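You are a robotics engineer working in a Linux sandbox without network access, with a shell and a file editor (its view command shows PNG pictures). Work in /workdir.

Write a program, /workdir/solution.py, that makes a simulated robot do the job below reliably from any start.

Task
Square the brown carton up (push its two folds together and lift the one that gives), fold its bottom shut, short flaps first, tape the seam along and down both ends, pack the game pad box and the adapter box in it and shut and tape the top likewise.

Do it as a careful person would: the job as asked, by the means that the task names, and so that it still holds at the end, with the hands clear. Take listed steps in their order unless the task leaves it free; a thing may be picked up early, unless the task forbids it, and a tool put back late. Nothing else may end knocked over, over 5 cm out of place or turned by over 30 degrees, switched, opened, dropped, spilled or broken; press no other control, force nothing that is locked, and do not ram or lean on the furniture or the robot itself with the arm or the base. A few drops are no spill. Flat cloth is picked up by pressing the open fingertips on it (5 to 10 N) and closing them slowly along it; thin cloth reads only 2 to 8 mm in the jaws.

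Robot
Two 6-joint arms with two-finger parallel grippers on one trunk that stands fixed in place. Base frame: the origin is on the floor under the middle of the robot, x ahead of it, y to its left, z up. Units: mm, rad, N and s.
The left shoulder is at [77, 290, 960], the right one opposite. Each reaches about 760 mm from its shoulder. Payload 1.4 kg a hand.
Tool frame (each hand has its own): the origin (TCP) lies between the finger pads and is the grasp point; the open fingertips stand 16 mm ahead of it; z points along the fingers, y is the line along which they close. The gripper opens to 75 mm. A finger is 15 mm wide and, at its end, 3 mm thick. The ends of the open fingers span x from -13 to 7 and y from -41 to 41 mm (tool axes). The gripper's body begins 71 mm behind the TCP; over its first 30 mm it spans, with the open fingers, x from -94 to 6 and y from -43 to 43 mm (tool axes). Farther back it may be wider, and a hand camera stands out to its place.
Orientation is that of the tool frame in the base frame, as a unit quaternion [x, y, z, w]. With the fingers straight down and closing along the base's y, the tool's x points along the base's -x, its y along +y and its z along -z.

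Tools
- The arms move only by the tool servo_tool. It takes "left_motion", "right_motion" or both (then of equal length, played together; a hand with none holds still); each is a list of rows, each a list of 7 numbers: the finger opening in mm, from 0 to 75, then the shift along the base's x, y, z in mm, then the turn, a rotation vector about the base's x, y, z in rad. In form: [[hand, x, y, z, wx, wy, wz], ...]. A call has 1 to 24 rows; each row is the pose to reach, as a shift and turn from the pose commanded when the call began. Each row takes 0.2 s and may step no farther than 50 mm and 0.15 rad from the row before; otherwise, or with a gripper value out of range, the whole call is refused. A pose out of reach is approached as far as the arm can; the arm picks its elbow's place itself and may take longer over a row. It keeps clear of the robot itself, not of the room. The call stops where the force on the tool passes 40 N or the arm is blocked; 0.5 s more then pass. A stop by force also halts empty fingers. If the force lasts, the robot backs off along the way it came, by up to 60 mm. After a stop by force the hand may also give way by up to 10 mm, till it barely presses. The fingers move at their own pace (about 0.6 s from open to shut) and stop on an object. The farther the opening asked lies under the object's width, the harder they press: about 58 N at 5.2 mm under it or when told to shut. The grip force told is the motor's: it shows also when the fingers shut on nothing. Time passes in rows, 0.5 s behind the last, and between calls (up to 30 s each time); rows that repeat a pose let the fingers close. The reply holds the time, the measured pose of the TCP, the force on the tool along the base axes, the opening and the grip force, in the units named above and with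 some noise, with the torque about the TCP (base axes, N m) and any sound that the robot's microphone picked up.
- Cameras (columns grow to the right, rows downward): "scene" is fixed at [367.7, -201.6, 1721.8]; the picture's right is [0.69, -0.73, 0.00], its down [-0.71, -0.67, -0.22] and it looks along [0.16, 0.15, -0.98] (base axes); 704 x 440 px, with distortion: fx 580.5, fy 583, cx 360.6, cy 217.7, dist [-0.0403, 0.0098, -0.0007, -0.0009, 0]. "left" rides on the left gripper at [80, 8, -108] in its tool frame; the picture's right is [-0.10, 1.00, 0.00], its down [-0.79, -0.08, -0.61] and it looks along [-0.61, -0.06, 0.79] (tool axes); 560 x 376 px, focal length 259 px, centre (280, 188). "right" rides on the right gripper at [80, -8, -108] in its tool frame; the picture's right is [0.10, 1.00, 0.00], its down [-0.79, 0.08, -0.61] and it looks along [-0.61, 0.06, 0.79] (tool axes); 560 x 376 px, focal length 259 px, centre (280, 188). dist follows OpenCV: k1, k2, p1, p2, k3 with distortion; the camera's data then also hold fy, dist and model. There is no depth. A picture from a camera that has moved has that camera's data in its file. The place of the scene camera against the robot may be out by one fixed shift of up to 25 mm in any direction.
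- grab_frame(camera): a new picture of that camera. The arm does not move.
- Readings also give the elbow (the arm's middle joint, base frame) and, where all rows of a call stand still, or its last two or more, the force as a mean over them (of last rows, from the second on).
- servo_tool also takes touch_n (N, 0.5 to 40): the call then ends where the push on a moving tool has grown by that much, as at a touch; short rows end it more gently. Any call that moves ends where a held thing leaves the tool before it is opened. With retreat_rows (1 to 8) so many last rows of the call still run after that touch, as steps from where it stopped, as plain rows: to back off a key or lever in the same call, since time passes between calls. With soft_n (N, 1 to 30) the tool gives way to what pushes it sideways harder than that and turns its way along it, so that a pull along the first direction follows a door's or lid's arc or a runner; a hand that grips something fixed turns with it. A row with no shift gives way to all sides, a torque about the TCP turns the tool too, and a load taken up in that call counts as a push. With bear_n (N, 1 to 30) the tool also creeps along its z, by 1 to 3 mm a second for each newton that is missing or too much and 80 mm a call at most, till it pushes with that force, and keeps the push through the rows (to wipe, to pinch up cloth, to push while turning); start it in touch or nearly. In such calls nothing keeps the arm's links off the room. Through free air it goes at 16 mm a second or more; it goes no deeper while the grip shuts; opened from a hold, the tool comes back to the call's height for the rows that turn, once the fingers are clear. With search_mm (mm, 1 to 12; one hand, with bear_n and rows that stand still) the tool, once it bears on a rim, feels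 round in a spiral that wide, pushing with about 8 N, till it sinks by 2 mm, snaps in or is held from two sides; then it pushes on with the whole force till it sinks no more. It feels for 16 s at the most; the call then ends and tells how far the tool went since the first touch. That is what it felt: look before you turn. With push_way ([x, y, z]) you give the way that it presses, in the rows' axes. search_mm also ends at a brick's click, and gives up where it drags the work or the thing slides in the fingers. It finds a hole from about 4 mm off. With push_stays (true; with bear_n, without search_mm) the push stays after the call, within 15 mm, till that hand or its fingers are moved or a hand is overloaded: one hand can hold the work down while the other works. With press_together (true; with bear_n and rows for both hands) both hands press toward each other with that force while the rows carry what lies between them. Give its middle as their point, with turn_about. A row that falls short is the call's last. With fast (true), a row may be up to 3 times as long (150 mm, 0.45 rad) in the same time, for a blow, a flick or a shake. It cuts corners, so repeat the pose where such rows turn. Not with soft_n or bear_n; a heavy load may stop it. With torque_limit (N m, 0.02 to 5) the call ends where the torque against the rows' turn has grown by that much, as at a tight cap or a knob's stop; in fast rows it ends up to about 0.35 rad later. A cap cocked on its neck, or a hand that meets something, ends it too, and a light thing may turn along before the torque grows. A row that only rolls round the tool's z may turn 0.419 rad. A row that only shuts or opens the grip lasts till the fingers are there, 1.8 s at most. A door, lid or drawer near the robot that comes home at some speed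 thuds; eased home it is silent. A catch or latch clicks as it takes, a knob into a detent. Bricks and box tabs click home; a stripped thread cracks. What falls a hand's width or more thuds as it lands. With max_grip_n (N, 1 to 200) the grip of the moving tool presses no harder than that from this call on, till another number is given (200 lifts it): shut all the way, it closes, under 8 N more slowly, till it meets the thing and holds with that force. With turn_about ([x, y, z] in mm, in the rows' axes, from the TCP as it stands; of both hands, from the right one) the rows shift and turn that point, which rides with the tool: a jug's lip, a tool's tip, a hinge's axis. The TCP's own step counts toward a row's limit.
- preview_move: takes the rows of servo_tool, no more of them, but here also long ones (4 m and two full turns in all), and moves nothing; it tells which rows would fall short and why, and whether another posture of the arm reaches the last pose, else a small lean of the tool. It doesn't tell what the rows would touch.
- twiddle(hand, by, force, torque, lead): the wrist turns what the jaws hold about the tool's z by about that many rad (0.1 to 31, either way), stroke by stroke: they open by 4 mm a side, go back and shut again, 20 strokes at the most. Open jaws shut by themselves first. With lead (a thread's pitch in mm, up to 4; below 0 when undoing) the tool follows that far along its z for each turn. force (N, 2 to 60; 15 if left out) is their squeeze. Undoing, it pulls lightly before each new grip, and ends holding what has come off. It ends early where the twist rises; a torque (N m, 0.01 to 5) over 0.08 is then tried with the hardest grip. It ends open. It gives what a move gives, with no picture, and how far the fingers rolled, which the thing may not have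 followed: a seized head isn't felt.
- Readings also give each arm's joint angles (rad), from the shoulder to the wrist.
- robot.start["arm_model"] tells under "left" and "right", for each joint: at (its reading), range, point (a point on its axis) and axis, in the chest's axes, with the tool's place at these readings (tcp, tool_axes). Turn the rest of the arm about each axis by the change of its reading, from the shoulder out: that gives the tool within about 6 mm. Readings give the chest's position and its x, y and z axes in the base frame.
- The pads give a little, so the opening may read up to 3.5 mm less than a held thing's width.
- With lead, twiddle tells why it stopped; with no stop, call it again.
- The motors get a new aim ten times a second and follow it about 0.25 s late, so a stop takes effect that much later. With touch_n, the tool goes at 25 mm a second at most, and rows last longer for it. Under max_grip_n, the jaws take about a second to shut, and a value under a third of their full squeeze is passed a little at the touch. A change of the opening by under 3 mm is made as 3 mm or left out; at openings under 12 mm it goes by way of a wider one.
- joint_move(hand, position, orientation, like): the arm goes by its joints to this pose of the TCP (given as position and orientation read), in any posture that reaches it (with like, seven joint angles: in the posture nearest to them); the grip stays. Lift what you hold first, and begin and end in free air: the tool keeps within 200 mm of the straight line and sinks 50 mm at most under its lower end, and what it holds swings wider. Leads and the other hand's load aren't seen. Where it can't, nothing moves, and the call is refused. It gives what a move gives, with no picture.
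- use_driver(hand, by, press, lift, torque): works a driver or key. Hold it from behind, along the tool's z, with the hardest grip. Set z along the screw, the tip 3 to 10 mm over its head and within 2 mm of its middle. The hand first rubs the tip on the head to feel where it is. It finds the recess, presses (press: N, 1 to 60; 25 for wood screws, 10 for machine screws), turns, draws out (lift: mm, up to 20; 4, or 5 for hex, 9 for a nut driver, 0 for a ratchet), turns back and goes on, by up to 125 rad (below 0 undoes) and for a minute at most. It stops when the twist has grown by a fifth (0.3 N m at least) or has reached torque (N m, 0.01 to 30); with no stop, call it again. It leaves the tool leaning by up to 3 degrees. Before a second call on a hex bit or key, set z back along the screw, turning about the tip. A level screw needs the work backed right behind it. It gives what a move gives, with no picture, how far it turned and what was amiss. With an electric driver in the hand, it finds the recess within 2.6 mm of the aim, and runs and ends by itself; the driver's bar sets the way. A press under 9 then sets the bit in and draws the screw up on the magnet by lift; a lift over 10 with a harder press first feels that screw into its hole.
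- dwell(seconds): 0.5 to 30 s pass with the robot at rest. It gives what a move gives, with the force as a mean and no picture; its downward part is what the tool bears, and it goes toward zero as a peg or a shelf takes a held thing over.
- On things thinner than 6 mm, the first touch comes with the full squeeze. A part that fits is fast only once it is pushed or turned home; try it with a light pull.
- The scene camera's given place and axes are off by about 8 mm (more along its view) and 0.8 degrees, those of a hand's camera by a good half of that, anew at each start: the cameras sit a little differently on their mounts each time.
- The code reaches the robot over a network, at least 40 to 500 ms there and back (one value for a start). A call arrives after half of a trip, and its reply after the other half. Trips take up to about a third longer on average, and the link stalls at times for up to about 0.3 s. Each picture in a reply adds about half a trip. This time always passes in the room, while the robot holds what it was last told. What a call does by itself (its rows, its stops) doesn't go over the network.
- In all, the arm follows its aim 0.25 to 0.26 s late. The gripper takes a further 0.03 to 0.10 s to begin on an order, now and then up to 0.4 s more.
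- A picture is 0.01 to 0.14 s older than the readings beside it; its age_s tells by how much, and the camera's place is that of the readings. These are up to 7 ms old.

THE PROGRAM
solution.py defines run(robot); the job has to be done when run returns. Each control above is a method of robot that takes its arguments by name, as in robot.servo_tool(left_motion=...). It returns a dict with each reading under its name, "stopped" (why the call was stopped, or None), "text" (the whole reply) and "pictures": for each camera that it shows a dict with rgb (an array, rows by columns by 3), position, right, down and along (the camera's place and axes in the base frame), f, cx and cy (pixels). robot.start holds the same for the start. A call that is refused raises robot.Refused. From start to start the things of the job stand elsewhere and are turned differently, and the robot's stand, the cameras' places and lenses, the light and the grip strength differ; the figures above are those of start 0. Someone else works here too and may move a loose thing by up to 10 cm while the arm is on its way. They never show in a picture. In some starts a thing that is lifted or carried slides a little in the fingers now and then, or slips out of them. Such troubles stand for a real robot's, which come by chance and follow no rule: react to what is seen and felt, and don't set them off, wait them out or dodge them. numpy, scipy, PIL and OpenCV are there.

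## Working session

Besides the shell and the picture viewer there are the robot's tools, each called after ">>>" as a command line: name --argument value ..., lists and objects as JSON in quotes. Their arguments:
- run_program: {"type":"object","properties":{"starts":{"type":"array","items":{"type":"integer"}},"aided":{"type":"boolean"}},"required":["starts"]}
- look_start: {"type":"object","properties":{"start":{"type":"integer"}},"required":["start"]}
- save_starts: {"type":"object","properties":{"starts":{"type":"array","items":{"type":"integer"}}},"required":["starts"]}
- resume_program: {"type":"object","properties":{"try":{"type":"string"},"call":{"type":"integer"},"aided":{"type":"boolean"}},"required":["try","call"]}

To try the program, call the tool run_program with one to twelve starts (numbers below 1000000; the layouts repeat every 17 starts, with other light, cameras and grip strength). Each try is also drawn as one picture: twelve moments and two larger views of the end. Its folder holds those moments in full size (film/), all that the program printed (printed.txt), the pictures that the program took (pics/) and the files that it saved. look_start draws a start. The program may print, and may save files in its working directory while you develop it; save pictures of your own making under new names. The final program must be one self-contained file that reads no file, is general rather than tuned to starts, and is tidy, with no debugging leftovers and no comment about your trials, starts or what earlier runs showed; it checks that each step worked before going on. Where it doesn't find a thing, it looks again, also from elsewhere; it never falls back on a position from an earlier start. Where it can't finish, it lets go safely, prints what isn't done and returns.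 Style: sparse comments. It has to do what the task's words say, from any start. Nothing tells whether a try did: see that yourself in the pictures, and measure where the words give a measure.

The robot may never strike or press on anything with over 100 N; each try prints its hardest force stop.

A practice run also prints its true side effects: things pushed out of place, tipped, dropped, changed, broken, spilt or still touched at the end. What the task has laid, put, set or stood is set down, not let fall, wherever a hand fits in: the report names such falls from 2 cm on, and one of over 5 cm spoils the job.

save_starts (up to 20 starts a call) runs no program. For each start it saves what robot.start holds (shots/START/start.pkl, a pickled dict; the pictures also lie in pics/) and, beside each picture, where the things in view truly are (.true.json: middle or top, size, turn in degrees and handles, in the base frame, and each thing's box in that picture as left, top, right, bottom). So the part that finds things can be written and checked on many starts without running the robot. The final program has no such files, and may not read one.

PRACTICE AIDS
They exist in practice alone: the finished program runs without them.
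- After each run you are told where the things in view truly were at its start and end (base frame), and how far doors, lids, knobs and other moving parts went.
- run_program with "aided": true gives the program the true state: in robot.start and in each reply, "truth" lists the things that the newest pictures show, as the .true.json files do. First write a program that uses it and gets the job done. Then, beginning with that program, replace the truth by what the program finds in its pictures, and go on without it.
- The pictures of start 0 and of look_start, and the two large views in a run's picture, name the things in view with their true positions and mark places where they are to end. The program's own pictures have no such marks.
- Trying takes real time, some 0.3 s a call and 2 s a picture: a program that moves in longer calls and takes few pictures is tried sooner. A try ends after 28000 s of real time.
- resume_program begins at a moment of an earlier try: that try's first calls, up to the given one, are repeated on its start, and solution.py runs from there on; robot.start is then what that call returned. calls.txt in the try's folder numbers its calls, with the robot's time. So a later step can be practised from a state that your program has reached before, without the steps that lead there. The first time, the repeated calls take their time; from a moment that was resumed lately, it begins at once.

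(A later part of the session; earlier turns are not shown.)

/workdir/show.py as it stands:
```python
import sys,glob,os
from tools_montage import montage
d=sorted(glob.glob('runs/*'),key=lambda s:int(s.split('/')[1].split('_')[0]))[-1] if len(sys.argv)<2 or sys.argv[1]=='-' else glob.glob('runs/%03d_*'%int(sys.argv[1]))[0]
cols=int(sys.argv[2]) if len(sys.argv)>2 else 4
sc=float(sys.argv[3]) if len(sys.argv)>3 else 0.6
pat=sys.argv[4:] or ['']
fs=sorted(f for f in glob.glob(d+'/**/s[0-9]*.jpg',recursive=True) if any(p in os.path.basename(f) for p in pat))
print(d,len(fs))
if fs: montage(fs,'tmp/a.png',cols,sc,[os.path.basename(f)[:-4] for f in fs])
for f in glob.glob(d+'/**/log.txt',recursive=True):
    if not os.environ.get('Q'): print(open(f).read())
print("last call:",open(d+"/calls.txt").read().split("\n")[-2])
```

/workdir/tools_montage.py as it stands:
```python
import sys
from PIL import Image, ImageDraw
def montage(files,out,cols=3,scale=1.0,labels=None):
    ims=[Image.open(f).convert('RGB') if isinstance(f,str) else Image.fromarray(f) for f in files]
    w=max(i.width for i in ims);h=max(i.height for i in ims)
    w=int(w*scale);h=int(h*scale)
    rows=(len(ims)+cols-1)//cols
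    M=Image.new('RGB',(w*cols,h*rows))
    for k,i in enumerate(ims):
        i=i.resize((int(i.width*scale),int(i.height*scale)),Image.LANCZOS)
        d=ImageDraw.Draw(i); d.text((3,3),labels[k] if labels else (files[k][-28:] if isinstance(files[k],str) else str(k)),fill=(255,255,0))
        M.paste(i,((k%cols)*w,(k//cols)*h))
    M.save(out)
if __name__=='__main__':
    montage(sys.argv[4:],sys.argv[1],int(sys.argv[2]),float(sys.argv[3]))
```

```bash
cd /workdir && ls src && wc -l src/*.py solution.py
```

```text
core.py
dbg.py
e1.py
e10.py
e11.py
e2.py
e3.py
e4.py
e5.py
e6.py
e7.py
e8.py
e9.py
f0.py
f1.py
f2.py
gun0.py
vis0.py
  214 src/core.py
   44 src/dbg.py
   41 src/e1.py
   27 src/e10.py
   18 src/e11.py
   56 src/e2.py
   17 src/e3.py
   40 src/e4.py
   25 src/e5.py
   31 src/e6.py
   21 src/e7.py
   29 src/e8.py
   24 src/e9.py
   17 src/f0.py
   12 src/f1.py
   41 src/f2.py
   27 src/gun0.py
    8 src/vis0.py
  373 solution.py
 1065 total
```

```bash
cd /workdir && cat solution.py
```

```text
import math

import cv2
import numpy as np
from scipy.optimize import least_squares
from scipy.spatial.transform import Rotation

HANDS = ("left", "right")
SIDE = {"left": 1.0, "right": -1.0}
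X, Y, Z = np.eye(3)
rad = math.radians


class Failed(Exception):
    pass


# ---------------------------------------------------------------- geometry

def vec(*a):
    return np.array(a, float)


def unit(v):
    v = np.asarray(v, float)
    return v / np.linalg.norm(v)


def rot(v):
    return cv2.Rodrigues(np.asarray(v, float))[0]


def rotvec(R):
    return Rotation.from_matrix(R).as_rotvec()


def pose(p=(0, 0, 0), R=np.eye(3)):
    T = np.eye(4)
    T[:3, :3], T[:3, 3] = R, p
    return T


def inv(T):
    return pose(-T[:3, :3].T @ T[:3, 3], T[:3, :3].T)


def at(T, p):
    return np.asarray(p, float) @ T[:3, :3].T + T[:3, 3]


def shifted(T, d):
    return pose(T[:3, 3] + d, T[:3, :3])


def turned(T, w, about):
    R = rot(w)
    return pose(R @ (T[:3, 3] - about) + about, R @ T[:3, :3])


def aim(z, x):
    """Tool axes with the fingers along z and the camera's side toward x."""
    z = unit(z)
    x = unit(np.asarray(x, float) - z * np.dot(x, z))
    return np.c_[x, np.cross(z, x), z]


def blend(A, B, t):
    w = rotvec(B[:3, :3] @ A[:3, :3].T)
    return pose(A[:3, 3] + t * (B[:3, 3] - A[:3, 3]), rot(w * t) @ A[:3, :3])


def gap(A, B):
    return np.linalg.norm(A[:3, 3] - B[:3, 3]), np.linalg.norm(rotvec(A[:3, :3] @ B[:3, :3].T))


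def wrap(a, period=2 * math.pi):
    return (a + period / 2) % period - period / 2


# ---------------------------------------------------------------- arm model

UPPER, FORE, FORE_BEND, WRIST, TOOL = 264.0, 252.3, 0.2401, 74.0, vec(43.8, 0, 166.4)
LOW = vec(-2.583, -1.536, 0.035, -1.536, 0.035, -2.059)
HIGH = vec(3.019, 2.059, 3.054, 1.536, 3.107, 2.059)


def joints_for(hand, T):
    """Joint angles and the room left to the nearest limit (negative: out of reach)."""
    s, R = SIDE[hand], T[:3, :3]
    w = T[:3, 3] - R @ TOOL - vec(60, 300 * s, 960)
    yaw = math.atan2(w[1], w[0])
    out, side = vec(math.cos(yaw), math.sin(yaw), 0), vec(-math.sin(yaw), math.cos(yaw), 0)
    pitch = math.atan2(R[:, 2] @ out, R[2, 2]) % (2 * math.pi)
    swing = math.asin(np.clip(R[:, 2] @ side, -1, 1))
    r, h = w @ out - 20 - WRIST * math.sin(pitch), w[2] - WRIST * math.cos(pitch)
    c = (r * r + h * h - UPPER ** 2 - FORE ** 2) / (2 * UPPER * FORE)
    bend = math.acos(np.clip(c, -1, 1))
    q2 = math.atan2(r, h) - math.atan2(FORE * math.sin(bend), UPPER + FORE * math.cos(bend))
    q3 = bend + FORE_BEND
    x0 = out * math.cos(pitch) - Z * math.sin(pitch)
    roll = math.atan2(np.cross(x0, R[:, 0]) @ R[:, 2], x0 @ R[:, 0])
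    q = vec(-s * yaw, q2, q3, pitch - q2 - q3, math.pi / 2 + s * swing, -s * roll)
    return q, min((q - LOW).min(), (HIGH - q).min(), (0.97 - c) * 2)


def links_for(hand, q):
    """Shoulder, elbow, wrist and wrist centre, and the tool's pose."""
    s = SIDE[hand]
    yaw = -s * q[0]
    out, side = vec(math.cos(yaw), math.sin(yaw), 0), vec(-math.sin(yaw), math.cos(yaw), 0)
    pts = [vec(60, 300 * s, 960) + 20 * out]
    pitch = q[1] + q[2] + q[3]
    for length, a in ((UPPER, q[1]), (FORE, q[1] + q[2] - FORE_BEND), (WRIST, pitch)):
        pts.append(pts[-1] + length * (out * math.sin(a) + Z * math.cos(a)))
    swing = s * (q[4] - math.pi / 2)
    z = (out * math.sin(pitch) + Z * math.cos(pitch)) * math.cos(swing) + side * math.sin(swing)
    R = aim(z, rot(-s * q[5] * z) @ (out * math.cos(pitch) - Z * math.sin(pitch)))
    return np.array(pts), pose(pts[-1] + R @ TOOL, R)


# ---------------------------------------------------------------- motion

class Arms:
    def __init__(self, robot):
        self.robot = robot
        self.now, self.force, self.width, self.q = {}, {}, {}, {}
        self.read(robot.start)
        self.cmd = dict(self.now)
        self.grip = {h: 75.0 for h in HANDS}

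    def read(self, reply):
        self.reply = reply
        for h in HANDS:
            if h + "_position" in reply:
                self.now[h] = pose(reply[h + "_position"], Rotation.from_quat(reply[h + "_orientation"]).as_matrix())
                self.force[h] = np.array(reply.get(h + "_mean force", reply[h + "_contact_force"]), float)
                self.width[h] = reply[h + "_grip_width"]
                self.q[h] = np.delete(reply[h + "_joint angles"], 2)
        return reply

    def play(self, tracks, grip=None, **options):
        """Runs through lists of poses, one a row. Returns why it stopped, if it did."""
        self.grip.update(grip or {})
        n = max(len(t) for t in tracks.values())
        tracks = {h: list(t) + [t[-1]] * (n - len(t)) for h, t in tracks.items()}
        for i in range(0, n, 24):
            rows = {}
            for h, track in tracks.items():
                A = self.cmd[h]
                rows[h + "_motion"] = [
                    [float(self.grip[h]), *map(float, T[:3, 3] - A[:3, 3]), *map(float, rotvec(T[:3, :3] @ A[:3, :3].T))]
                    for T in track[i:i + 24]]
            reply = self.read(self.robot.servo_tool(**rows, **options))
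            stopped = reply["stopped"] or ("out of reach" if "out of reach" in reply["text"] else None)
            for h, track in tracks.items():
                self.cmd[h] = self.now[h] if stopped else track[i:i + 24][-1]
            if stopped:
                return stopped
        return None

    def go(self, step=30.0, turn=0.11, rest=0, grip=None, options=None, **ways):
        """Moves each hand straight through its poses; the hands keep in step."""
        ways = {h: [self.cmd[h]] + (list(w) if isinstance(w, list) else [w]) for h, w in ways.items()}
        legs = max(len(w) for w in ways.values())
        ways = {h: w + [w[-1]] * (legs - len(w)) for h, w in ways.items()}
        tracks = {h: [] for h in ways}
        for k in range(1, legs):
            gaps = [gap(w[k - 1], w[k]) for w in ways.values()]
            n = max(1, math.ceil(max(max(d / step, a / turn) for d, a in gaps)))
            for h, w in ways.items():
                tracks[h] += [blend(w[k - 1], w[k], (i + 1) / n) for i in range(n)]
        return self.play({h: t + [t[-1]] * rest for h, t in tracks.items()}, grip, **(options or {}))

    def fingers(self, rest=3, options=None, **widths):
        return self.play({h: [self.cmd[h]] * rest for h in widths}, widths, **(options or {}))

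    def swing(self, grip=None, **goals):
        """Moves through free air along straight lines in joint space."""
        ends = {h: (joints_for(h, self.cmd[h])[0], joints_for(h, T)[0]) for h, T in goals.items()}
        ways = {h: [links_for(h, a + (b - a) * t)[1] for t in np.linspace(0, 1, 41)] for h, (a, b) in ends.items()}
        worst = max(max(d / 42, a / 0.12) for w in ways.values() for d, a in map(gap, w, w[1:]))
        n = max(1, math.ceil(worst * 40))
        tracks = {h: [links_for(h, a + (b - a) * (i + 1) / n)[1] for i in range(n)] for h, (a, b) in ends.items()}
        return self.play(tracks, grip)


def jacobian(hand, q):
    T = links_for(hand, q)[1]
    J = np.zeros((6, 6))
    for i in range(6):
        U = links_for(hand, q + 1e-4 * np.eye(6)[i])[1]
        J[:, i] = np.r_[(U[:3, 3] - T[:3, 3]) / 1000, rotvec(U[:3, :3] @ T[:3, :3].T)] / 1e-4
    return J


STIFF = vec(80, 80, 80, 10, 10, 10)


def loaded(hand, T, *loads):
    """The command under which the soft arm rests at T while it exerts these forces at these points of the tool."""
    q = joints_for(hand, T)[0]
    wrench = sum(np.r_[f, np.cross(T[:3, :3] @ np.asarray(p, float) / 1000, f)] for f, p in loads)
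    return links_for(hand, q + jacobian(hand, q).T @ wrench / STIFF)[1]


def exerted(arms, hand, point):
    """The force that the hand exerts at this point of the tool, judged by how far the joints lag."""
    q = joints_for(hand, arms.now[hand])[0]
    J = jacobian(hand, q)
    arm = arms.now[hand][:3, :3] @ np.asarray(point, float) / 1000
    lever = J[:3] + np.cross(J[3:].T, arm).T
    weight = vec(1, 1, 1, 4, 4, 4)
    torque = (joints_for(hand, arms.cmd[hand])[0] - q) * STIFF
    return np.linalg.lstsq(lever.T * weight[:, None], torque * weight, rcond=None)[0]

# ---- development only
import os, json, pickle
_LOG=open('log.txt','a')
def log(*a):
    with np.printoptions(precision=1,suppress=True,linewidth=200):
        print(*a,file=_LOG,flush=True)
def st(A,tag='',hands=HANDS):
    for h in hands:
        d=A.now[h][:3,3]-A.cmd[h][:3,3]; w=np.degrees(rotvec(A.now[h][:3,:3]@A.cmd[h][:3,:3].T))
        log(f"{tag} t={A.reply.get('time')} {h[0]}",A.now[h][:3,3],'err',d,np.round(w).astype(int),'F',A.force[h],'w',A.width[h],(A.reply.get('stopped') or '')[:70],*[f'{k}={v}' for k,v in A.reply.items() if 'sound' in k or 'hear' in k])
TRUTH={}
_N=[0]
def snap(A,tag,cams=('scene',),names=None):
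    allseen={}
    for c in cams:
        r=A.robot.grab_frame(camera=c)
        _N[0]+=1
        cv2.imwrite(f's{_N[0]:02d}_{tag}_{c}.jpg',r['pictures'][c]['rgb'][:,:,::-1] if c=='scene' else r['pictures'][c]['rgb'][::-1,::-1,::-1])
        seen={t['name']:t for t in r.get('truth',[])}
        TRUTH.update(seen)
        allseen.update(seen)
    sh=lambda n:n.replace('brown carton ','').replace(' flap','').replace('bottom','B').replace('top','T').replace(' ','').replace('front','f').replace('back','b').replace('left','l').replace('right','r').replace('wall','W')
    log('  ',tag,' '.join(sh(n)+'=%g'%t['now'] for n,t in sorted(allseen.items()) if 'now' in t and abs(t['now'])>1.5 and not (n.endswith('back wall') and any(k.endswith(('left wall','right wall')) for k in allseen))),
        *[f"{sh(n)[-7:]}{[round(v) for v in t.get('centre',t.get('top'))]} y{t.get('yaw')} t{t.get('tilt')}" for n,t in allseen.items() if n in (names or ('brown carton',))])
    return r
def reach(h,Ts,tag=''):
    m=[joints_for(h,T)[1] for T in Ts]
    if min(m)<0.03: log('REACH',tag,h,np.round(m,2).tolist())
REC=[]
_play=Arms.play
def _rec_play(self,*a,**k):
    r=_play(self,*a,**k)
    REC.append(dict(grip=dict(self.grip),cmd=dict(self.cmd),now=dict(self.now),q=dict(self.q),reply={k:v for k,v in self.reply.items() if k not in('pictures','truth')}))
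    pickle.dump(REC,open('rec.pkl','wb'))
    extra=[l for l in self.reply['text'].split('\n') if l and not l.startswith(('stops so far','time','left_','right_','chest','left joints','right joints','stopped'))]
    if extra: log('   TEXT',extra)
    return r
Arms.play=_rec_play
def resume(A,run):
    import glob
    rec=pickle.load(open(glob.glob('/workdir/runs/%03d_*/**/rec.pkl'%run,recursive=True)[0],'rb'))
    rec=[r for r in rec if r['reply']['time']<=A.robot.start['time']+1e-6]; r=rec[-1]
    A.cmd=dict(r['cmd']); A.now={**r['now'],**A.now}; A.read(r['reply']); A.grip=dict(r.get('grip',{h:(0 if A.width[h]<50 else 75) for h in HANDS})); REC.extend(rec)

def tip(p,R,y=0.0,z=16.0):
    return pose(np.asarray(p,float)-R@vec(-3,y,z),R)
def lean(b):
    return aim((0,math.sin(rad(b)),-math.cos(rad(b))),-X)
ROLLER=vec(141.5,-50.5,0)
def hold(gam,flip,u=-58):   # tool in gun frame
    g=rad(gam); return pose((u,-18,-6),aim((math.cos(g),0,-math.sin(g)),flip*vec(-math.sin(g),0,-math.cos(g))))
def lying(x,y,yaw): return pose((x,y,769),rot(Z*rad(yaw)))
def working(p,psi,al):
    t=vec(math.cos(rad(psi)),math.sin(rad(psi)),0); al=rad(al)
    u=-math.cos(al)*Z-math.sin(al)*t; v=-t*math.cos(al)+math.sin(al)*Z
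    R=np.c_[u,v,np.cross(u,v)]
    return pose(p-R@ROLLER,R)
def look(eye,target,h='left',floor=775):
    k=SIDE[h]; Rc=np.c_[(-0.10*k,1.0,0),(-0.79,-0.08*k,-0.61),(-0.61,-0.06*k,0.79)]
    u_,_,vt=np.linalg.svd(Rc); Rc=u_@vt
    a=unit(np.asarray(target,float)-eye); best=None
    for sp in range(0,360,15):
      for off in (0,0.2,0.35):
        d=rot(a*rad(sp))@unit(np.cross(a,vec(.1,.2,1))); r=np.cross(d,a)
        R=rot(off*r)@np.c_[r,d,a]@Rc.T; T=pose(eye-R@vec(80,8*k,-108),R)
        m=min(joints_for(h,T)[1],0.3,(at(T,vec(0,0,16))[2]-floor)/100,(at(T,vec(-44,0,-110))[2]-floor-45)/100)+off*0.05
        if best is None or m>best[0]: best=(m,T)
    if best[0]<0.03: log('LOOK',best[0])
    return best[1]
G=('red tape gun',)
PT=vec(-3,0,16)
def tipat(p,R,pt=PT): return pose(p-R@pt,R)
def flapgrip(crease,head,h,side=-1,out=56,tw=-32):
    d=vec(math.cos(rad(head)),math.sin(rad(head)),0)
    z=d*math.cos(rad(h))-Z*math.sin(rad(h))
    return pose(crease-out*z,aim(z,np.cross(Z,d)*side)@rot(Y*rad(tw)))
def pointing(head,pitch):
    d=vec(math.cos(rad(head)),math.sin(rad(head)),0)
    return aim(d*math.cos(rad(pitch))-Z*math.sin(rad(pitch)),-d*math.sin(rad(pitch))-Z*math.cos(rad(pitch)))
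def short(C,h,a,off=0,r=55,f=0):
    o=Y*SIDE[h]; a_=rad(a); along=Z*math.cos(a_)-o*math.sin(a_); n=o*math.cos(a_)+Z*math.sin(a_)
    T=C@tipat(110*o+along*r+n*(6+off),pointing(-90*SIDE[h],np.interp(a,[0,90,135],[42,50,62])))
    return loaded(h,T,(-C[:3,:3]@n*f,PT))
def long_(C,h,a,off=0,r=58,f=0,t=8):
    o=X*SIDE[h]; a_=rad(a); along=Z*math.cos(a_)-o*math.sin(a_); n=o*math.cos(a_)+Z*math.sin(a_)
    T=C@tipat(80*o+4*Z+t*SIDE[h]*Y+along*r+n*(7+off),pointing(-80,30) if h=='left' else pointing(25,34))
    return loaded(h,T,(-C[:3,:3]@n*f,PT))
def near(c,yaw,dz=0,h=90,top=922):
    C=pose((*c,top+dz),rot(Z*rad(yaw)))
    return flapgrip(at(C,vec(-81.5,0,0)),yaw,h,-1,56,-3)
def long_(C,h,a,off=0,r=60,f=0,t=0):
    o=X*SIDE[h]; a_=rad(a); along=Z*math.cos(a_)-o*math.sin(a_); n=o*math.cos(a_)+Z*math.sin(a_)
    T=C@tipat(80*o+4*Z+t*Y+along*r+n*(8+off),pointing(-135 if h=='left' else 0,np.interp(a,[20,80],[14,34])))
    return loaded(h,T,(-C[:3,:3]@n*f,PT)) if f else T
def holdpose(C,t=75,f=0,dz=0,x=0):
    T=C@tipat(vec(x,t,4+9+dz),pointing(-90,34))
    return loaded('left',T,(-Z*f,PT))
def carton(A,top=918):
    t=TRUTH['brown carton']; R=rot(Z*rad(t['yaw']+90)); C=pose(vec(*t['centre'][:2],top)+R@vec(81.5,0,0),R); log('C',C[:3,3],t['yaw']+90); return C
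class Flap:
    def __init__(s,C,hand,out,half,dz,heading,pitches):
        s.hand=hand; s.o=C[:3,:3]@out; s.hinge=at(C,half*out+dz*Z); s.heading=heading+math.degrees(math.atan2(C[1,0],C[0,0])); s.pitches=pitches
    def normal(s,a): return s.o*math.cos(rad(a))+Z*math.sin(rad(a))
    def pose(s,a,r,off=0,f=0,fa=None):
        T=tipat(s.hinge+r*s.normal(a+90)+(8+off)*s.normal(a),pointing(s.heading,np.interp(a,*s.pitches)))
        return loaded(s.hand,T,(-f*s.normal(a if fa is None else fa),PT))
    def read(s,A):
        d=at(A.now[s.hand],PT)-s.hinge; x,z=-d@s.o,d[2]; r=math.sqrt(max(x*x+z*z-64,1))
        return math.degrees(math.atan2(x,z)+math.atan2(8,r)),r
def capped(f,most): return f*min(1,most/max(np.linalg.norm(f),1e-6))
def fold(A,F,B,hb,end,r0=58,f0=6.):
    f=0.7*f0; a=-4; r=r0; home=F.hinge.copy(); Bp=B.pose(0,hb,-1)
    for k in range(24):
        nxt=min(a+11,end); fa=max(a,0)+3; H=f*math.cos(rad(fa))
        A.go(step=8,**{F.hand:F.pose(nxt,r0+np.clip(0.5*(r0-r),-8,8),0,f,fa),B.hand:B.pose(0,hb,-1,max(H-0.25*f*math.sin(rad(fa)),0))})
        give=(at(A.now[B.hand],PT)-at(Bp,PT))@B.o
        F.hinge=home-F.o*(max(give,-4)+0.9*H)
        a,r=F.read(A); e=exerted(A,F.hand,PT); f=float(np.clip(-e@F.normal(a),0.8*f0,1.5*f0))
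        log('a %.0f r %.0f f %.1f tan %.1f'%(a,r,-e@F.normal(a),e@F.normal(a+90)),'give %.0f h %.0f'%(give,(at(A.now[B.hand],PT)-B.hinge)[2]))
        if k%3==2: snap(A,'k%d'%k)
        if a>end-7: break
    F.hinge=home
def straddle(C,t=75,f=0,dz=0,x=0,pitch=52):
    return loaded('left',C@tipat(vec(x,t,4+9+dz),pointing(-90,pitch)),(-Z*f,PT))
def fetch(A):
    g0=lying(460,-494,0); H1=hold(90,1); T=g0@H1
    A.swing(right=shifted(T,Z*90),grip={'right':55}); A.go(right=T,step=12,rest=2); A.fingers(right=0)
    U=lying(430,-500,52)@H1
    A.go(right=[shifted(T,Z*50),shifted(U,Z*50),U],step=10,rest=2); A.fingers(right=55); A.go(right=shifted(U,Z*90)); snap(A,'park',('right',),G)
    t=TRUTH['red tape gun']; T=lying(*t['centre'][:2],t['yaw'])@hold(70,-1)
    A.swing(right=shifted(T,Z*90)); A.go(right=T,step=12,rest=2); A.fingers(right=0)
    A.go(right=shifted(T,Z*150),step=14)
H2=hold(70,-1); Hi=inv(H2)
def gun(C,s,z,al,f=vec(0,0,0),x=0):
    psi=90+math.degrees(math.atan2(C[1,0],C[0,0]))
    T=working(at(C,vec(x,s,z+7)),psi,al)@H2
    return loaded('right',T,(4.6*Z,at(Hi,vec(8,-8,0))),(C[:3,:3]@np.asarray(f,float),at(Hi,ROLLER)))
def grep(A,C,tag):
    Gp=inv(C)@A.now['right']@Hi; p=at(Gp,ROLLER)-7*Z
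    log(tag,'roller',p,'al %.0f roll %.0f'%(math.degrees(math.atan2(-Gp[1,0],-Gp[2,0])),math.degrees(math.asin(Gp[2,2]))),'F',-A.force['right']@C[:3,:3],'L',at(inv(C),at(A.now['left'],PT)),A.reply['stopped'] or '')
def run(robot):
    A=Arms(robot); resume(A,26)
    C=pose((392.6,-86.4,918),rot(Z*rad(44)))
    L=Flap(C,'left',X,80,4,-135,([0,70],[20,34])); R=Flap(C,'right',-X,80,4,0,([18,70],[76,66])); RB=Flap(C,'right',-X,80,4,0,([0,1],[24,24]))
    A.go(left=L.pose(0,24,10),right=R.pose(0,58,25)); A.go(step=8,left=L.pose(0,24,2),right=R.pose(0,58,8))
    fold(A,R,L,24,88); robot.dwell(seconds=5); snap(A,'near')
    A.go(step=10,right=[R.pose(60,55,5),R.pose(35,45,15),RB.pose(0,10,15),RB.pose(0,-6,0)],left=[L.pose(0,24,8),L.pose(0,58,6)])
    fold(A,L,RB,-6,88); robot.dwell(seconds=5); snap(A,'far')
    A.go(step=10,left=[L.pose(60,58,10),L.pose(35,60,30)],right=RB.pose(0,20,30)); snap(A,'up')
    C=carton(A)
    A.swing(left=straddle(C,dz=85),grip={'left':75},right=tipat(vec(380,-330,1000),pointing(20,50))); snap(A,'over')
    f=vec(0,0,0)
    for dz in (52,42,32,22,12,4,-2):
        A.go(left=loaded('left',straddle(C,dz=dz),(f,PT)),step=6); e=exerted(A,'left',PT); log(at(inv(C),at(A.now['left'],PT)),e); f=capped(e*vec(.5,.5,1)-Z*1,16)
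    A.go(left=straddle(C,f=14),rest=3,grip={'left':50}); snap(A,'hold'); log(at(inv(C),at(A.now['left'],PT)))
    if TRUTH['brown carton front bottom flap']['now']<80 or TRUTH['brown carton back bottom flap']['now']<80: return
    fetch(A)
    A.swing(right=gun(C,-190,40,20)); grep(A,C,'ready'); snap(A,'ready',('scene','left','right'))
```

>>> resume_program --try "026_start15" --call 83 --aided true

```text
start 15: the program ran to its end; ended at 207 s after 43 calls; force stops 0; side effects: carton front bottom is still touched; picture: runs/032_start15/film.png
truly, at the start (base frame, mm): brown carton middle [440.0, -85.0, 742.0], turned -90.0 degrees; game pad box middle [450.0, 125.0, 760.0], turned -90.0 degrees; brown carton inside top [395.0, -85.0, 823.0], turned -90.0 degrees; adapter box middle [450.0, 220.0, 765.0], turned -90.0 degrees; red tape gun middle [460.0, -494.0, 769.0], turned 0.0 degrees; brown carton right bottom flap middle [353.0, -275.0, 745.0], turned to -0.0 degrees (shut 90.0, open 0.0); brown carton back bottom flap middle [349.0, -245.0, 751.0], turned to 0.0 degrees (shut 90.0, open 0.0); brown carton left bottom flap middle [353.0, -55.0, 748.0], turned to 0.0 degrees (shut 90.0, open 0.0); brown carton left wall middle [440.0, -55.0, 748.0], turned to 2.0 degrees (shut 90.0, open 0.0); brown carton front bottom flap middle [349.0, -85.0, 742.0], turned to 0.0 degrees (shut 90.0, open 0.0); brown carton back wall middle [440.0, -245.0, 751.0], turned to 178.0 degrees (shut 90.0, open 0.0); brown carton left top flap middle [527.0, -55.0, 748.0], turned to 0.0 degrees (shut 90.0, open 0.0); brown carton front top flap middle [531.0, -85.0, 742.0], turned to 0.0 degrees (shut 90.0, open 0.0); brown carton back top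 flap middle [531.0, -245.0, 751.0], turned to 0.0 degrees (shut 90.0, open 0.0)
truly, at the end (base frame, mm): brown carton middle [339.0, -135.0, 871.0], turned -50.0 degrees; game pad box middle [450.0, 125.0, 760.0], turned -90.0 degrees; brown carton inside top [402.0, -82.0, 916.0], turned -50.0 degrees; adapter box middle [450.0, 220.0, 765.0], turned -90.0 degrees; brown carton left bottom flap middle [356.0, -31.0, 918.0], turned to 90.1 degrees (shut 90.0, open 0.0); brown carton front bottom flap middle [363.0, -115.0, 948.0], turned to 51.0 degrees (shut 90.0, open 0.0); brown carton left wall middle [331.0, 1.0, 871.0], turned to 87.8 degrees (shut 90.0, open 0.0); brown carton back bottom flap middle [448.0, -51.0, 953.0], turned to 40.3 degrees (shut 90.0, open 0.0); brown carton right bottom flap middle [451.0, -138.0, 917.0], turned to 92.0 degrees (shut 90.0, open 0.0); brown carton back wall middle [468.0, -34.0, 871.0], turned to 92.2 degrees (shut 90.0, open 0.0); brown carton front top flap middle [339.0, -135.0, 780.0], turned to 0.5 degrees (shut 90.0, open 0.0); brown carton right wall middle [476.0, -170.0, 871.0], turned to 87.8 degrees (shut 90.0, open 0.0); brown carton right top flap middle [476.0, -170.0, 784.0], turned to 0.0 degrees (shut 90.0, open 0.0); red tape gun middle [460.0, -494.0, 769.0], turned 0.0 degrees
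truly, parts that move: brown carton right bottom flap turns from 90 (shut) to 0 (open) degrees: -0 at the start, -0 to 92.1 on the way, 92 at the end; brown carton back bottom flap turns from 90 (shut) to 0 (open) degrees: 0 at the start, -0.3 to 72 on the way, 40.3 at the end; brown carton left bottom flap turns from 90 (shut) to 0 (open) degrees: 0 at the start, 0 to 90.2 on the way, 90.1 at the end; brown carton left wall turns from 90 (shut) to 0 (open) degrees: 2 at the start, 2 to 89.5 on the way, 87.8 at the end; brown carton front bottom flap turns from 90 (shut) to 0 (open) degrees: 0 at the start, 0 to 89.3 on the way, 51 at the end; brown carton back wall turns from 90 (shut) to 0 (open) degrees: 178 at the start, 90.5 to 178 on the way, 92.2 at the end; brown carton left top flap turns from 90 (shut) to 0 (open) degrees: 0 at the start, 0 to 0 on the way, 0 at the end; brown carton front top flap turns from 90 (shut) to 0 (open) degrees: 0 at the start, -0.9 to 1.1 on the way, 0.5 at the end
```

```bash
cd /workdir && python3 show.py - 4 0.5 near far over hold ready
```

```text
runs/032_start15 4
a 11 r 59 f 3.1 tan 0.5 give -1 h 23
a 22 r 58 f 4.4 tan 0.6 give -0 h 23
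a 27 r 55 f 5.7 tan 0.0 give 2 h 23
   k2 bB=6.4 bT=1.8 fB=22.9 lB=90.2 lW=89.1 rB=92.1 rW=89.1 ncarton[338, -139, 871] y-47.0 t90
a 30 r 53 f 7.1 tan 0.1 give 2 h 23
a 36 r 53 f 7.6 tan 1.2 give 2 h 23
a 45 r 53 f 7.2 tan 1.9 give 2 h 23
   k5 bB=7.7 bT=2.1 fB=39.2 lB=90.2 lW=88.8 rB=92.1 rW=88.8 ncarton[340, -138, 871] y-47.0 t90
a 56 r 53 f 7.1 tan 1.8 give 3 h 23
a 68 r 52 f 6.3 tan 2.0 give 4 h 23
a 79 r 52 f 7.7 tan 2.0 give 6 h 23
   k8 bB=4.1 bT=2.1 fB=72.1 lB=90.2 lW=88.8 rB=92.1 rW=88.8 ncarton[340, -138, 871] y-47.0 t90
a 93 r 51 f 7.3 tan 2.4 give 7 h 23
   near bB=3.5 bT=2.1 fB=89.3 lB=90.1 lW=88.8 rB=92.1 rW=88.8 ncarton[340, -138, 871] y-47.0 t90
a 14 r 59 f 2.8 tan 0.4 give -6 h 4
a 23 r 58 f 4.9 tan 0.3 give -7 h 5
a 29 r 56 f 6.0 tan 0.5 give -6 h 5
   k2 bB=20.7 fB=51.2 lB=90.1 lW=87.6 rB=92 rW=87.6 ncarton[332, -143, 871] y-45.0 t89
a 35 r 54 f 7.0 tan 0.9 give -6 h 6
a 45 r 55 f 7.1 tan 1.5 give -6 h 6
a 58 r 55 f 6.3 tan 2.0 give -5 h 3
   k5 bB=48.7 fB=51.2 lB=90.1 lW=87.6 rB=92 rW=87.6 ncarton[331, -144, 871] y-45.0 t90
a 71 r 56 f 6.0 tan 1.6 give -3 h -0
a 82 r 55 f 6.2 tan 1.5 give -1 h -5
   far bB=72 fB=51.2 lB=90.1 lW=87.6 rB=92 rW=87.6 ncarton[330, -145, 871] y-45.0 t90
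   up bB=40.6 fB=51.2 lB=90.1 lW=87.6 rB=92 rW=87.6 ncarton[329, -149, 871] y-45.0 t90
C [386.6 -91.4 918. ] 45.0
   over bB=40.6 fB=51.2 lB=90.1 lW=87.6 rB=92 rW=87.6 ncarton[329, -149, 871] y-45.0 t90
[-0.  74.4 65.7] [ 0.2 -0.2 -0.1]
[ 0.5 75.5 54. ] [ 0.1 -0.1 -0.9]
[ 0.5 81.2 37.7] [ 0.4 -0.2 -0.8]
[ 0.4 80.5 30.4] [ 0.8 -0.6 -1.5]
[ 0.2 80.1 20.3] [ 0.8 -0.6 -2. ]
[-1.6 76.6 15.9] [ 0.9 -0.3 -3. ]
[-4.6 76.  11.8] [ 1.6 -0.1 -4.6]
   hold bB=40.3 fB=51 lB=90.1 lW=87.8 rB=92 rW=87.8 ncarton[339, -135, 871] y-50.0 t90
[-10.8  71.   16.6]

last call: 126 206.9 s grab_frame
```

View /workdir/tmp/a.png

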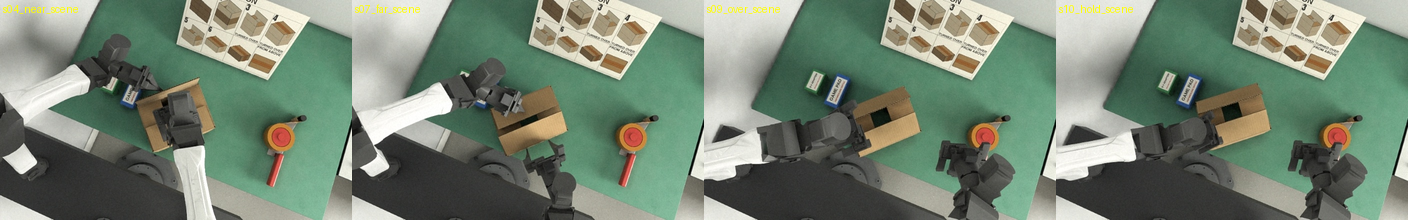

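```bash
cd /workdir && cat show.py && ls runs/032_start15 runs/032_start15/film | head -60 && python3 -c "
import cv2,glob,numpy as np
fs=sorted(glob.glob('runs/032_start15/**/s*_scene.jpg',recursive=True)); print(fs)
ims=[cv2.resize(cv2.imread(f)[100:400,150:550],None,fx=1.7,fy=1.7) for f in fs[-2:]]
cv2.imwrite('tmp/a.png',np.hstack(ims))"
```

```text
import sys,glob,os
from tools_montage import montage
d=sorted(glob.glob('runs/*'),key=lambda s:int(s.split('/')[1].split('_')[0]))[-1] if len(sys.argv)<2 or sys.argv[1]=='-' else glob.glob('runs/%03d_*'%int(sys.argv[1]))[0]
cols=int(sys.argv[2]) if len(sys.argv)>2 else 4
sc=float(sys.argv[3]) if len(sys.argv)>3 else 0.6
pat=sys.argv[4:] or ['']
fs=sorted(f for f in glob.glob(d+'/**/s[0-9]*.jpg',recursive=True) if any(p in os.path.basename(f) for p in pat))
print(d,len(fs))
if fs: montage(fs,'tmp/a.png',cols,sc,[os.path.basename(f)[:-4] for f in fs])
for f in glob.glob(d+'/**/log.txt',recursive=True):
    if not os.environ.get('Q'): print(open(f).read())
print("last call:",open(d+"/calls.txt").read().split("\n")[-2])
runs/032_start15:
calls.txt
film
film.png
log.txt
pics
printed.txt
rec.pkl
s01_k2_scene.jpg
s02_k5_scene.jpg
s03_k8_scene.jpg
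s04_near_scene.jpg
s05_k2_scene.jpg
s06_k5_scene.jpg
s07_far_scene.jpg
s08_up_scene.jpg
s09_over_scene.jpg
s10_hold_scene.jpg
solution.py

runs/032_start15/film:
00_151s.png
01_151s.png
02_159s.png
03_161s.png
04_165s.png
05_172s.png
06_184s.png
07_191s.png
08_194s.png
09_197s.png
10_207s.png
11_207s.png
['runs/032_start15/s01_k2_scene.jpg', 'runs/032_start15/s02_k5_scene.jpg', 'runs/032_start15/s03_k8_scene.jpg', 'runs/032_start15/s04_near_scene.jpg', 'runs/032_start15/s05_k2_scene.jpg', 'runs/032_start15/s06_k5_scene.jpg', 'runs/032_start15/s07_far_scene.jpg', 'runs/032_start15/s08_up_scene.jpg', 'runs/032_start15/s09_over_scene.jpg', 'runs/032_start15/s10_hold_scene.jpg']
```

View /workdir/tmp/a.png

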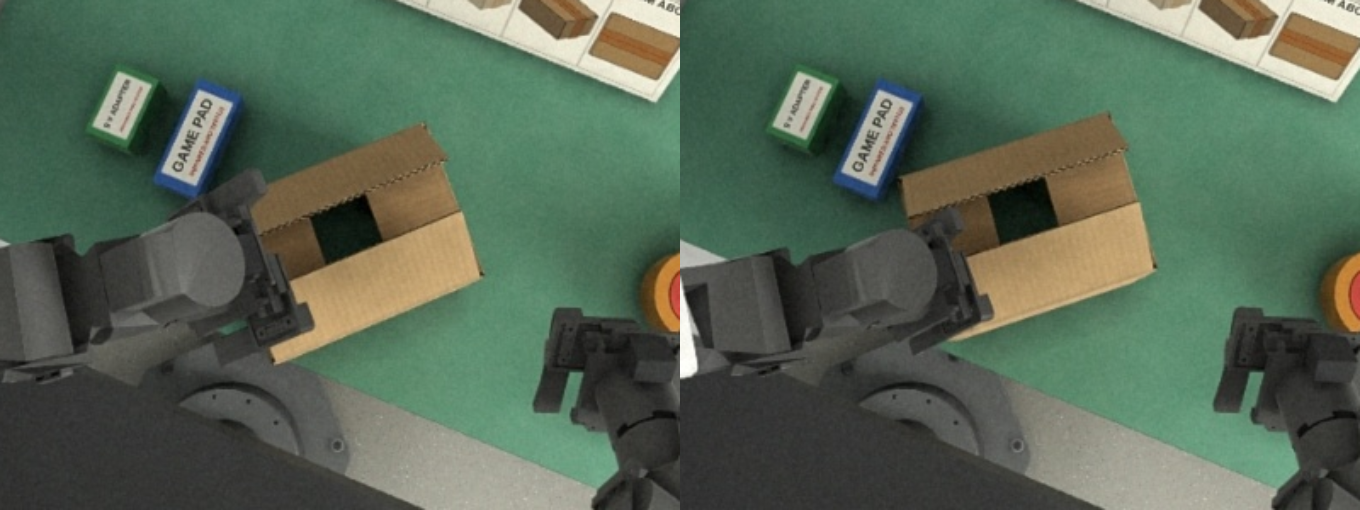

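```bash
cd /workdir && python3 -c "
import pickle,numpy as np
r=pickle.load(open('runs/032_start15/rec.pkl','rb'))
for x in r[-11:]:
    p=x['reply']; print(p['time'],x['grip'],p.get('left_grip_width'),p.get('left_grip_force'),p.get('left_position'),p.get('left_contact_force'),p['stopped'])
print(r[-9]['reply']['text'])
"; tail -14 runs/032_start15/calls.txt | cut -c1-200; python3 - <<'E'
import cv2,numpy as np
ims=[cv2.imread('/workdir/runs/032_start15/film/%s'%n) for n in ('08_194s.png','09_197s.png','10_207s.png')]
print([i.shape for i in ims])
cv2.imwrite('/workdir/tmp/a.png',np.hstack([cv2.resize(i,None,fx=0.8,fy=0.8) for i in ims]))
E
```

```text
185.5 {'left': 0, 'right': 75} 0.0 41.5 [411.1, -53.3, 944.2] [2.1, 2.0, 7.0] None
194.1 {'left': 0, 'right': 75} 0.0 40.6 [448.4, -18.0, 998.8] [-2.0, -0.3, -1.5] None
196.6 {'left': 75, 'right': 75} 74.9 0.2 [327.2, -31.1, 1026.5] [0.3, 0.1, -0.4] None
198.5 {'left': 75, 'right': 75} 74.9 0.0 [325.4, -30.2, 994.5] [0.7, -0.8, 0.9] None
199.7 {'left': 75, 'right': 75} 74.9 0.1 [325.1, -29.0, 982.8] [1.5, -3.1, 2.7] None
200.8 {'left': 75, 'right': 75} 74.9 0.1 [321.2, -25.2, 966.9] [0.7, -0.7, 0.5] None
201.8 {'left': 75, 'right': 75} 74.9 0.0 [321.6, -25.7, 959.5] [0.8, -0.8, 0.6] None
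203.0 {'left': 75, 'right': 75} 74.9 0.1 [321.7, -26.2, 949.4] [-0.3, 0.4, 0.5] None
204.0 {'left': 75, 'right': 75} 74.9 0.0 [322.9, -29.7, 944.8] [-0.8, -0.1, 3.0] None
205.1 {'left': 75, 'right': 75} 74.9 0.1 [321.3, -32.1, 940.7] [-1.2, 0.5, 3.8] None
206.8 {'left': 50, 'right': 75} 47.9 0.0 [320.6, -39.5, 945.1] [-0.7, 0.5, -0.1] stopped in row 5 (left hand): the held thing left the tool; the commanded pose is now the measured one
time: 196.6
left_position: [327.2, -31.1, 1026.5]
left_orientation: [0.363, 0.872, -0.126, 0.304]
left_contact_force: [0.3, 0.1, -0.4]
left_torque: [-0.07, -0.06, -0.03]
left_grip_width: 74.9
left_grip_force: 0.2
left_joint angles: [0.913, 0.152, 0.0, 1.574, 0.749, 1.648, 0.098]
left_elbow: [96.8, 253.0, 1220.9]
right_position: [367.4, -332.8, 1009.7]
right_orientation: [-0.165, 0.925, 0.061, 0.337]
right_contact_force: [-1.6, 2.5, -2.9]
right_torque: [0.01, -0.09, -0.04]
right_grip_width: 74.9
right_grip_force: 0.0
right_joint angles: [-0.241, -0.262, 0.0, 2.028, 0.768, 1.201, -0.476]
right_elbow: [13.0, -289.2, 1215.0]
left joints allow a turn about the tool's z of: [2.269, -1.92]
right joints allow a turn about the tool's z of: [2.618, -1.571]
chest position: [0.1, 0.1, 960.1]
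chest axes: [[1.0, 0.0, 0.0], [0.0, 1.0, 0.0], [0.0, 0.0, 1.0]]
113 191.1 s grab_frame
114 194.1 s servo_tool
115 194.2 s grab_frame
116 196.6 s servo_tool
117 196.7 s grab_frame
118 198.5 s servo_tool
119 199.7 s servo_tool
120 200.8 s servo_tool
121 201.8 s servo_tool
122 203.0 s servo_tool
123 204.0 s servo_tool
124 205.1 s servo_tool
125 206.8 s servo_tool
126 206.9 s grab_frame
[(400, 640, 3), (400, 640, 3), (400, 640, 3)]
```

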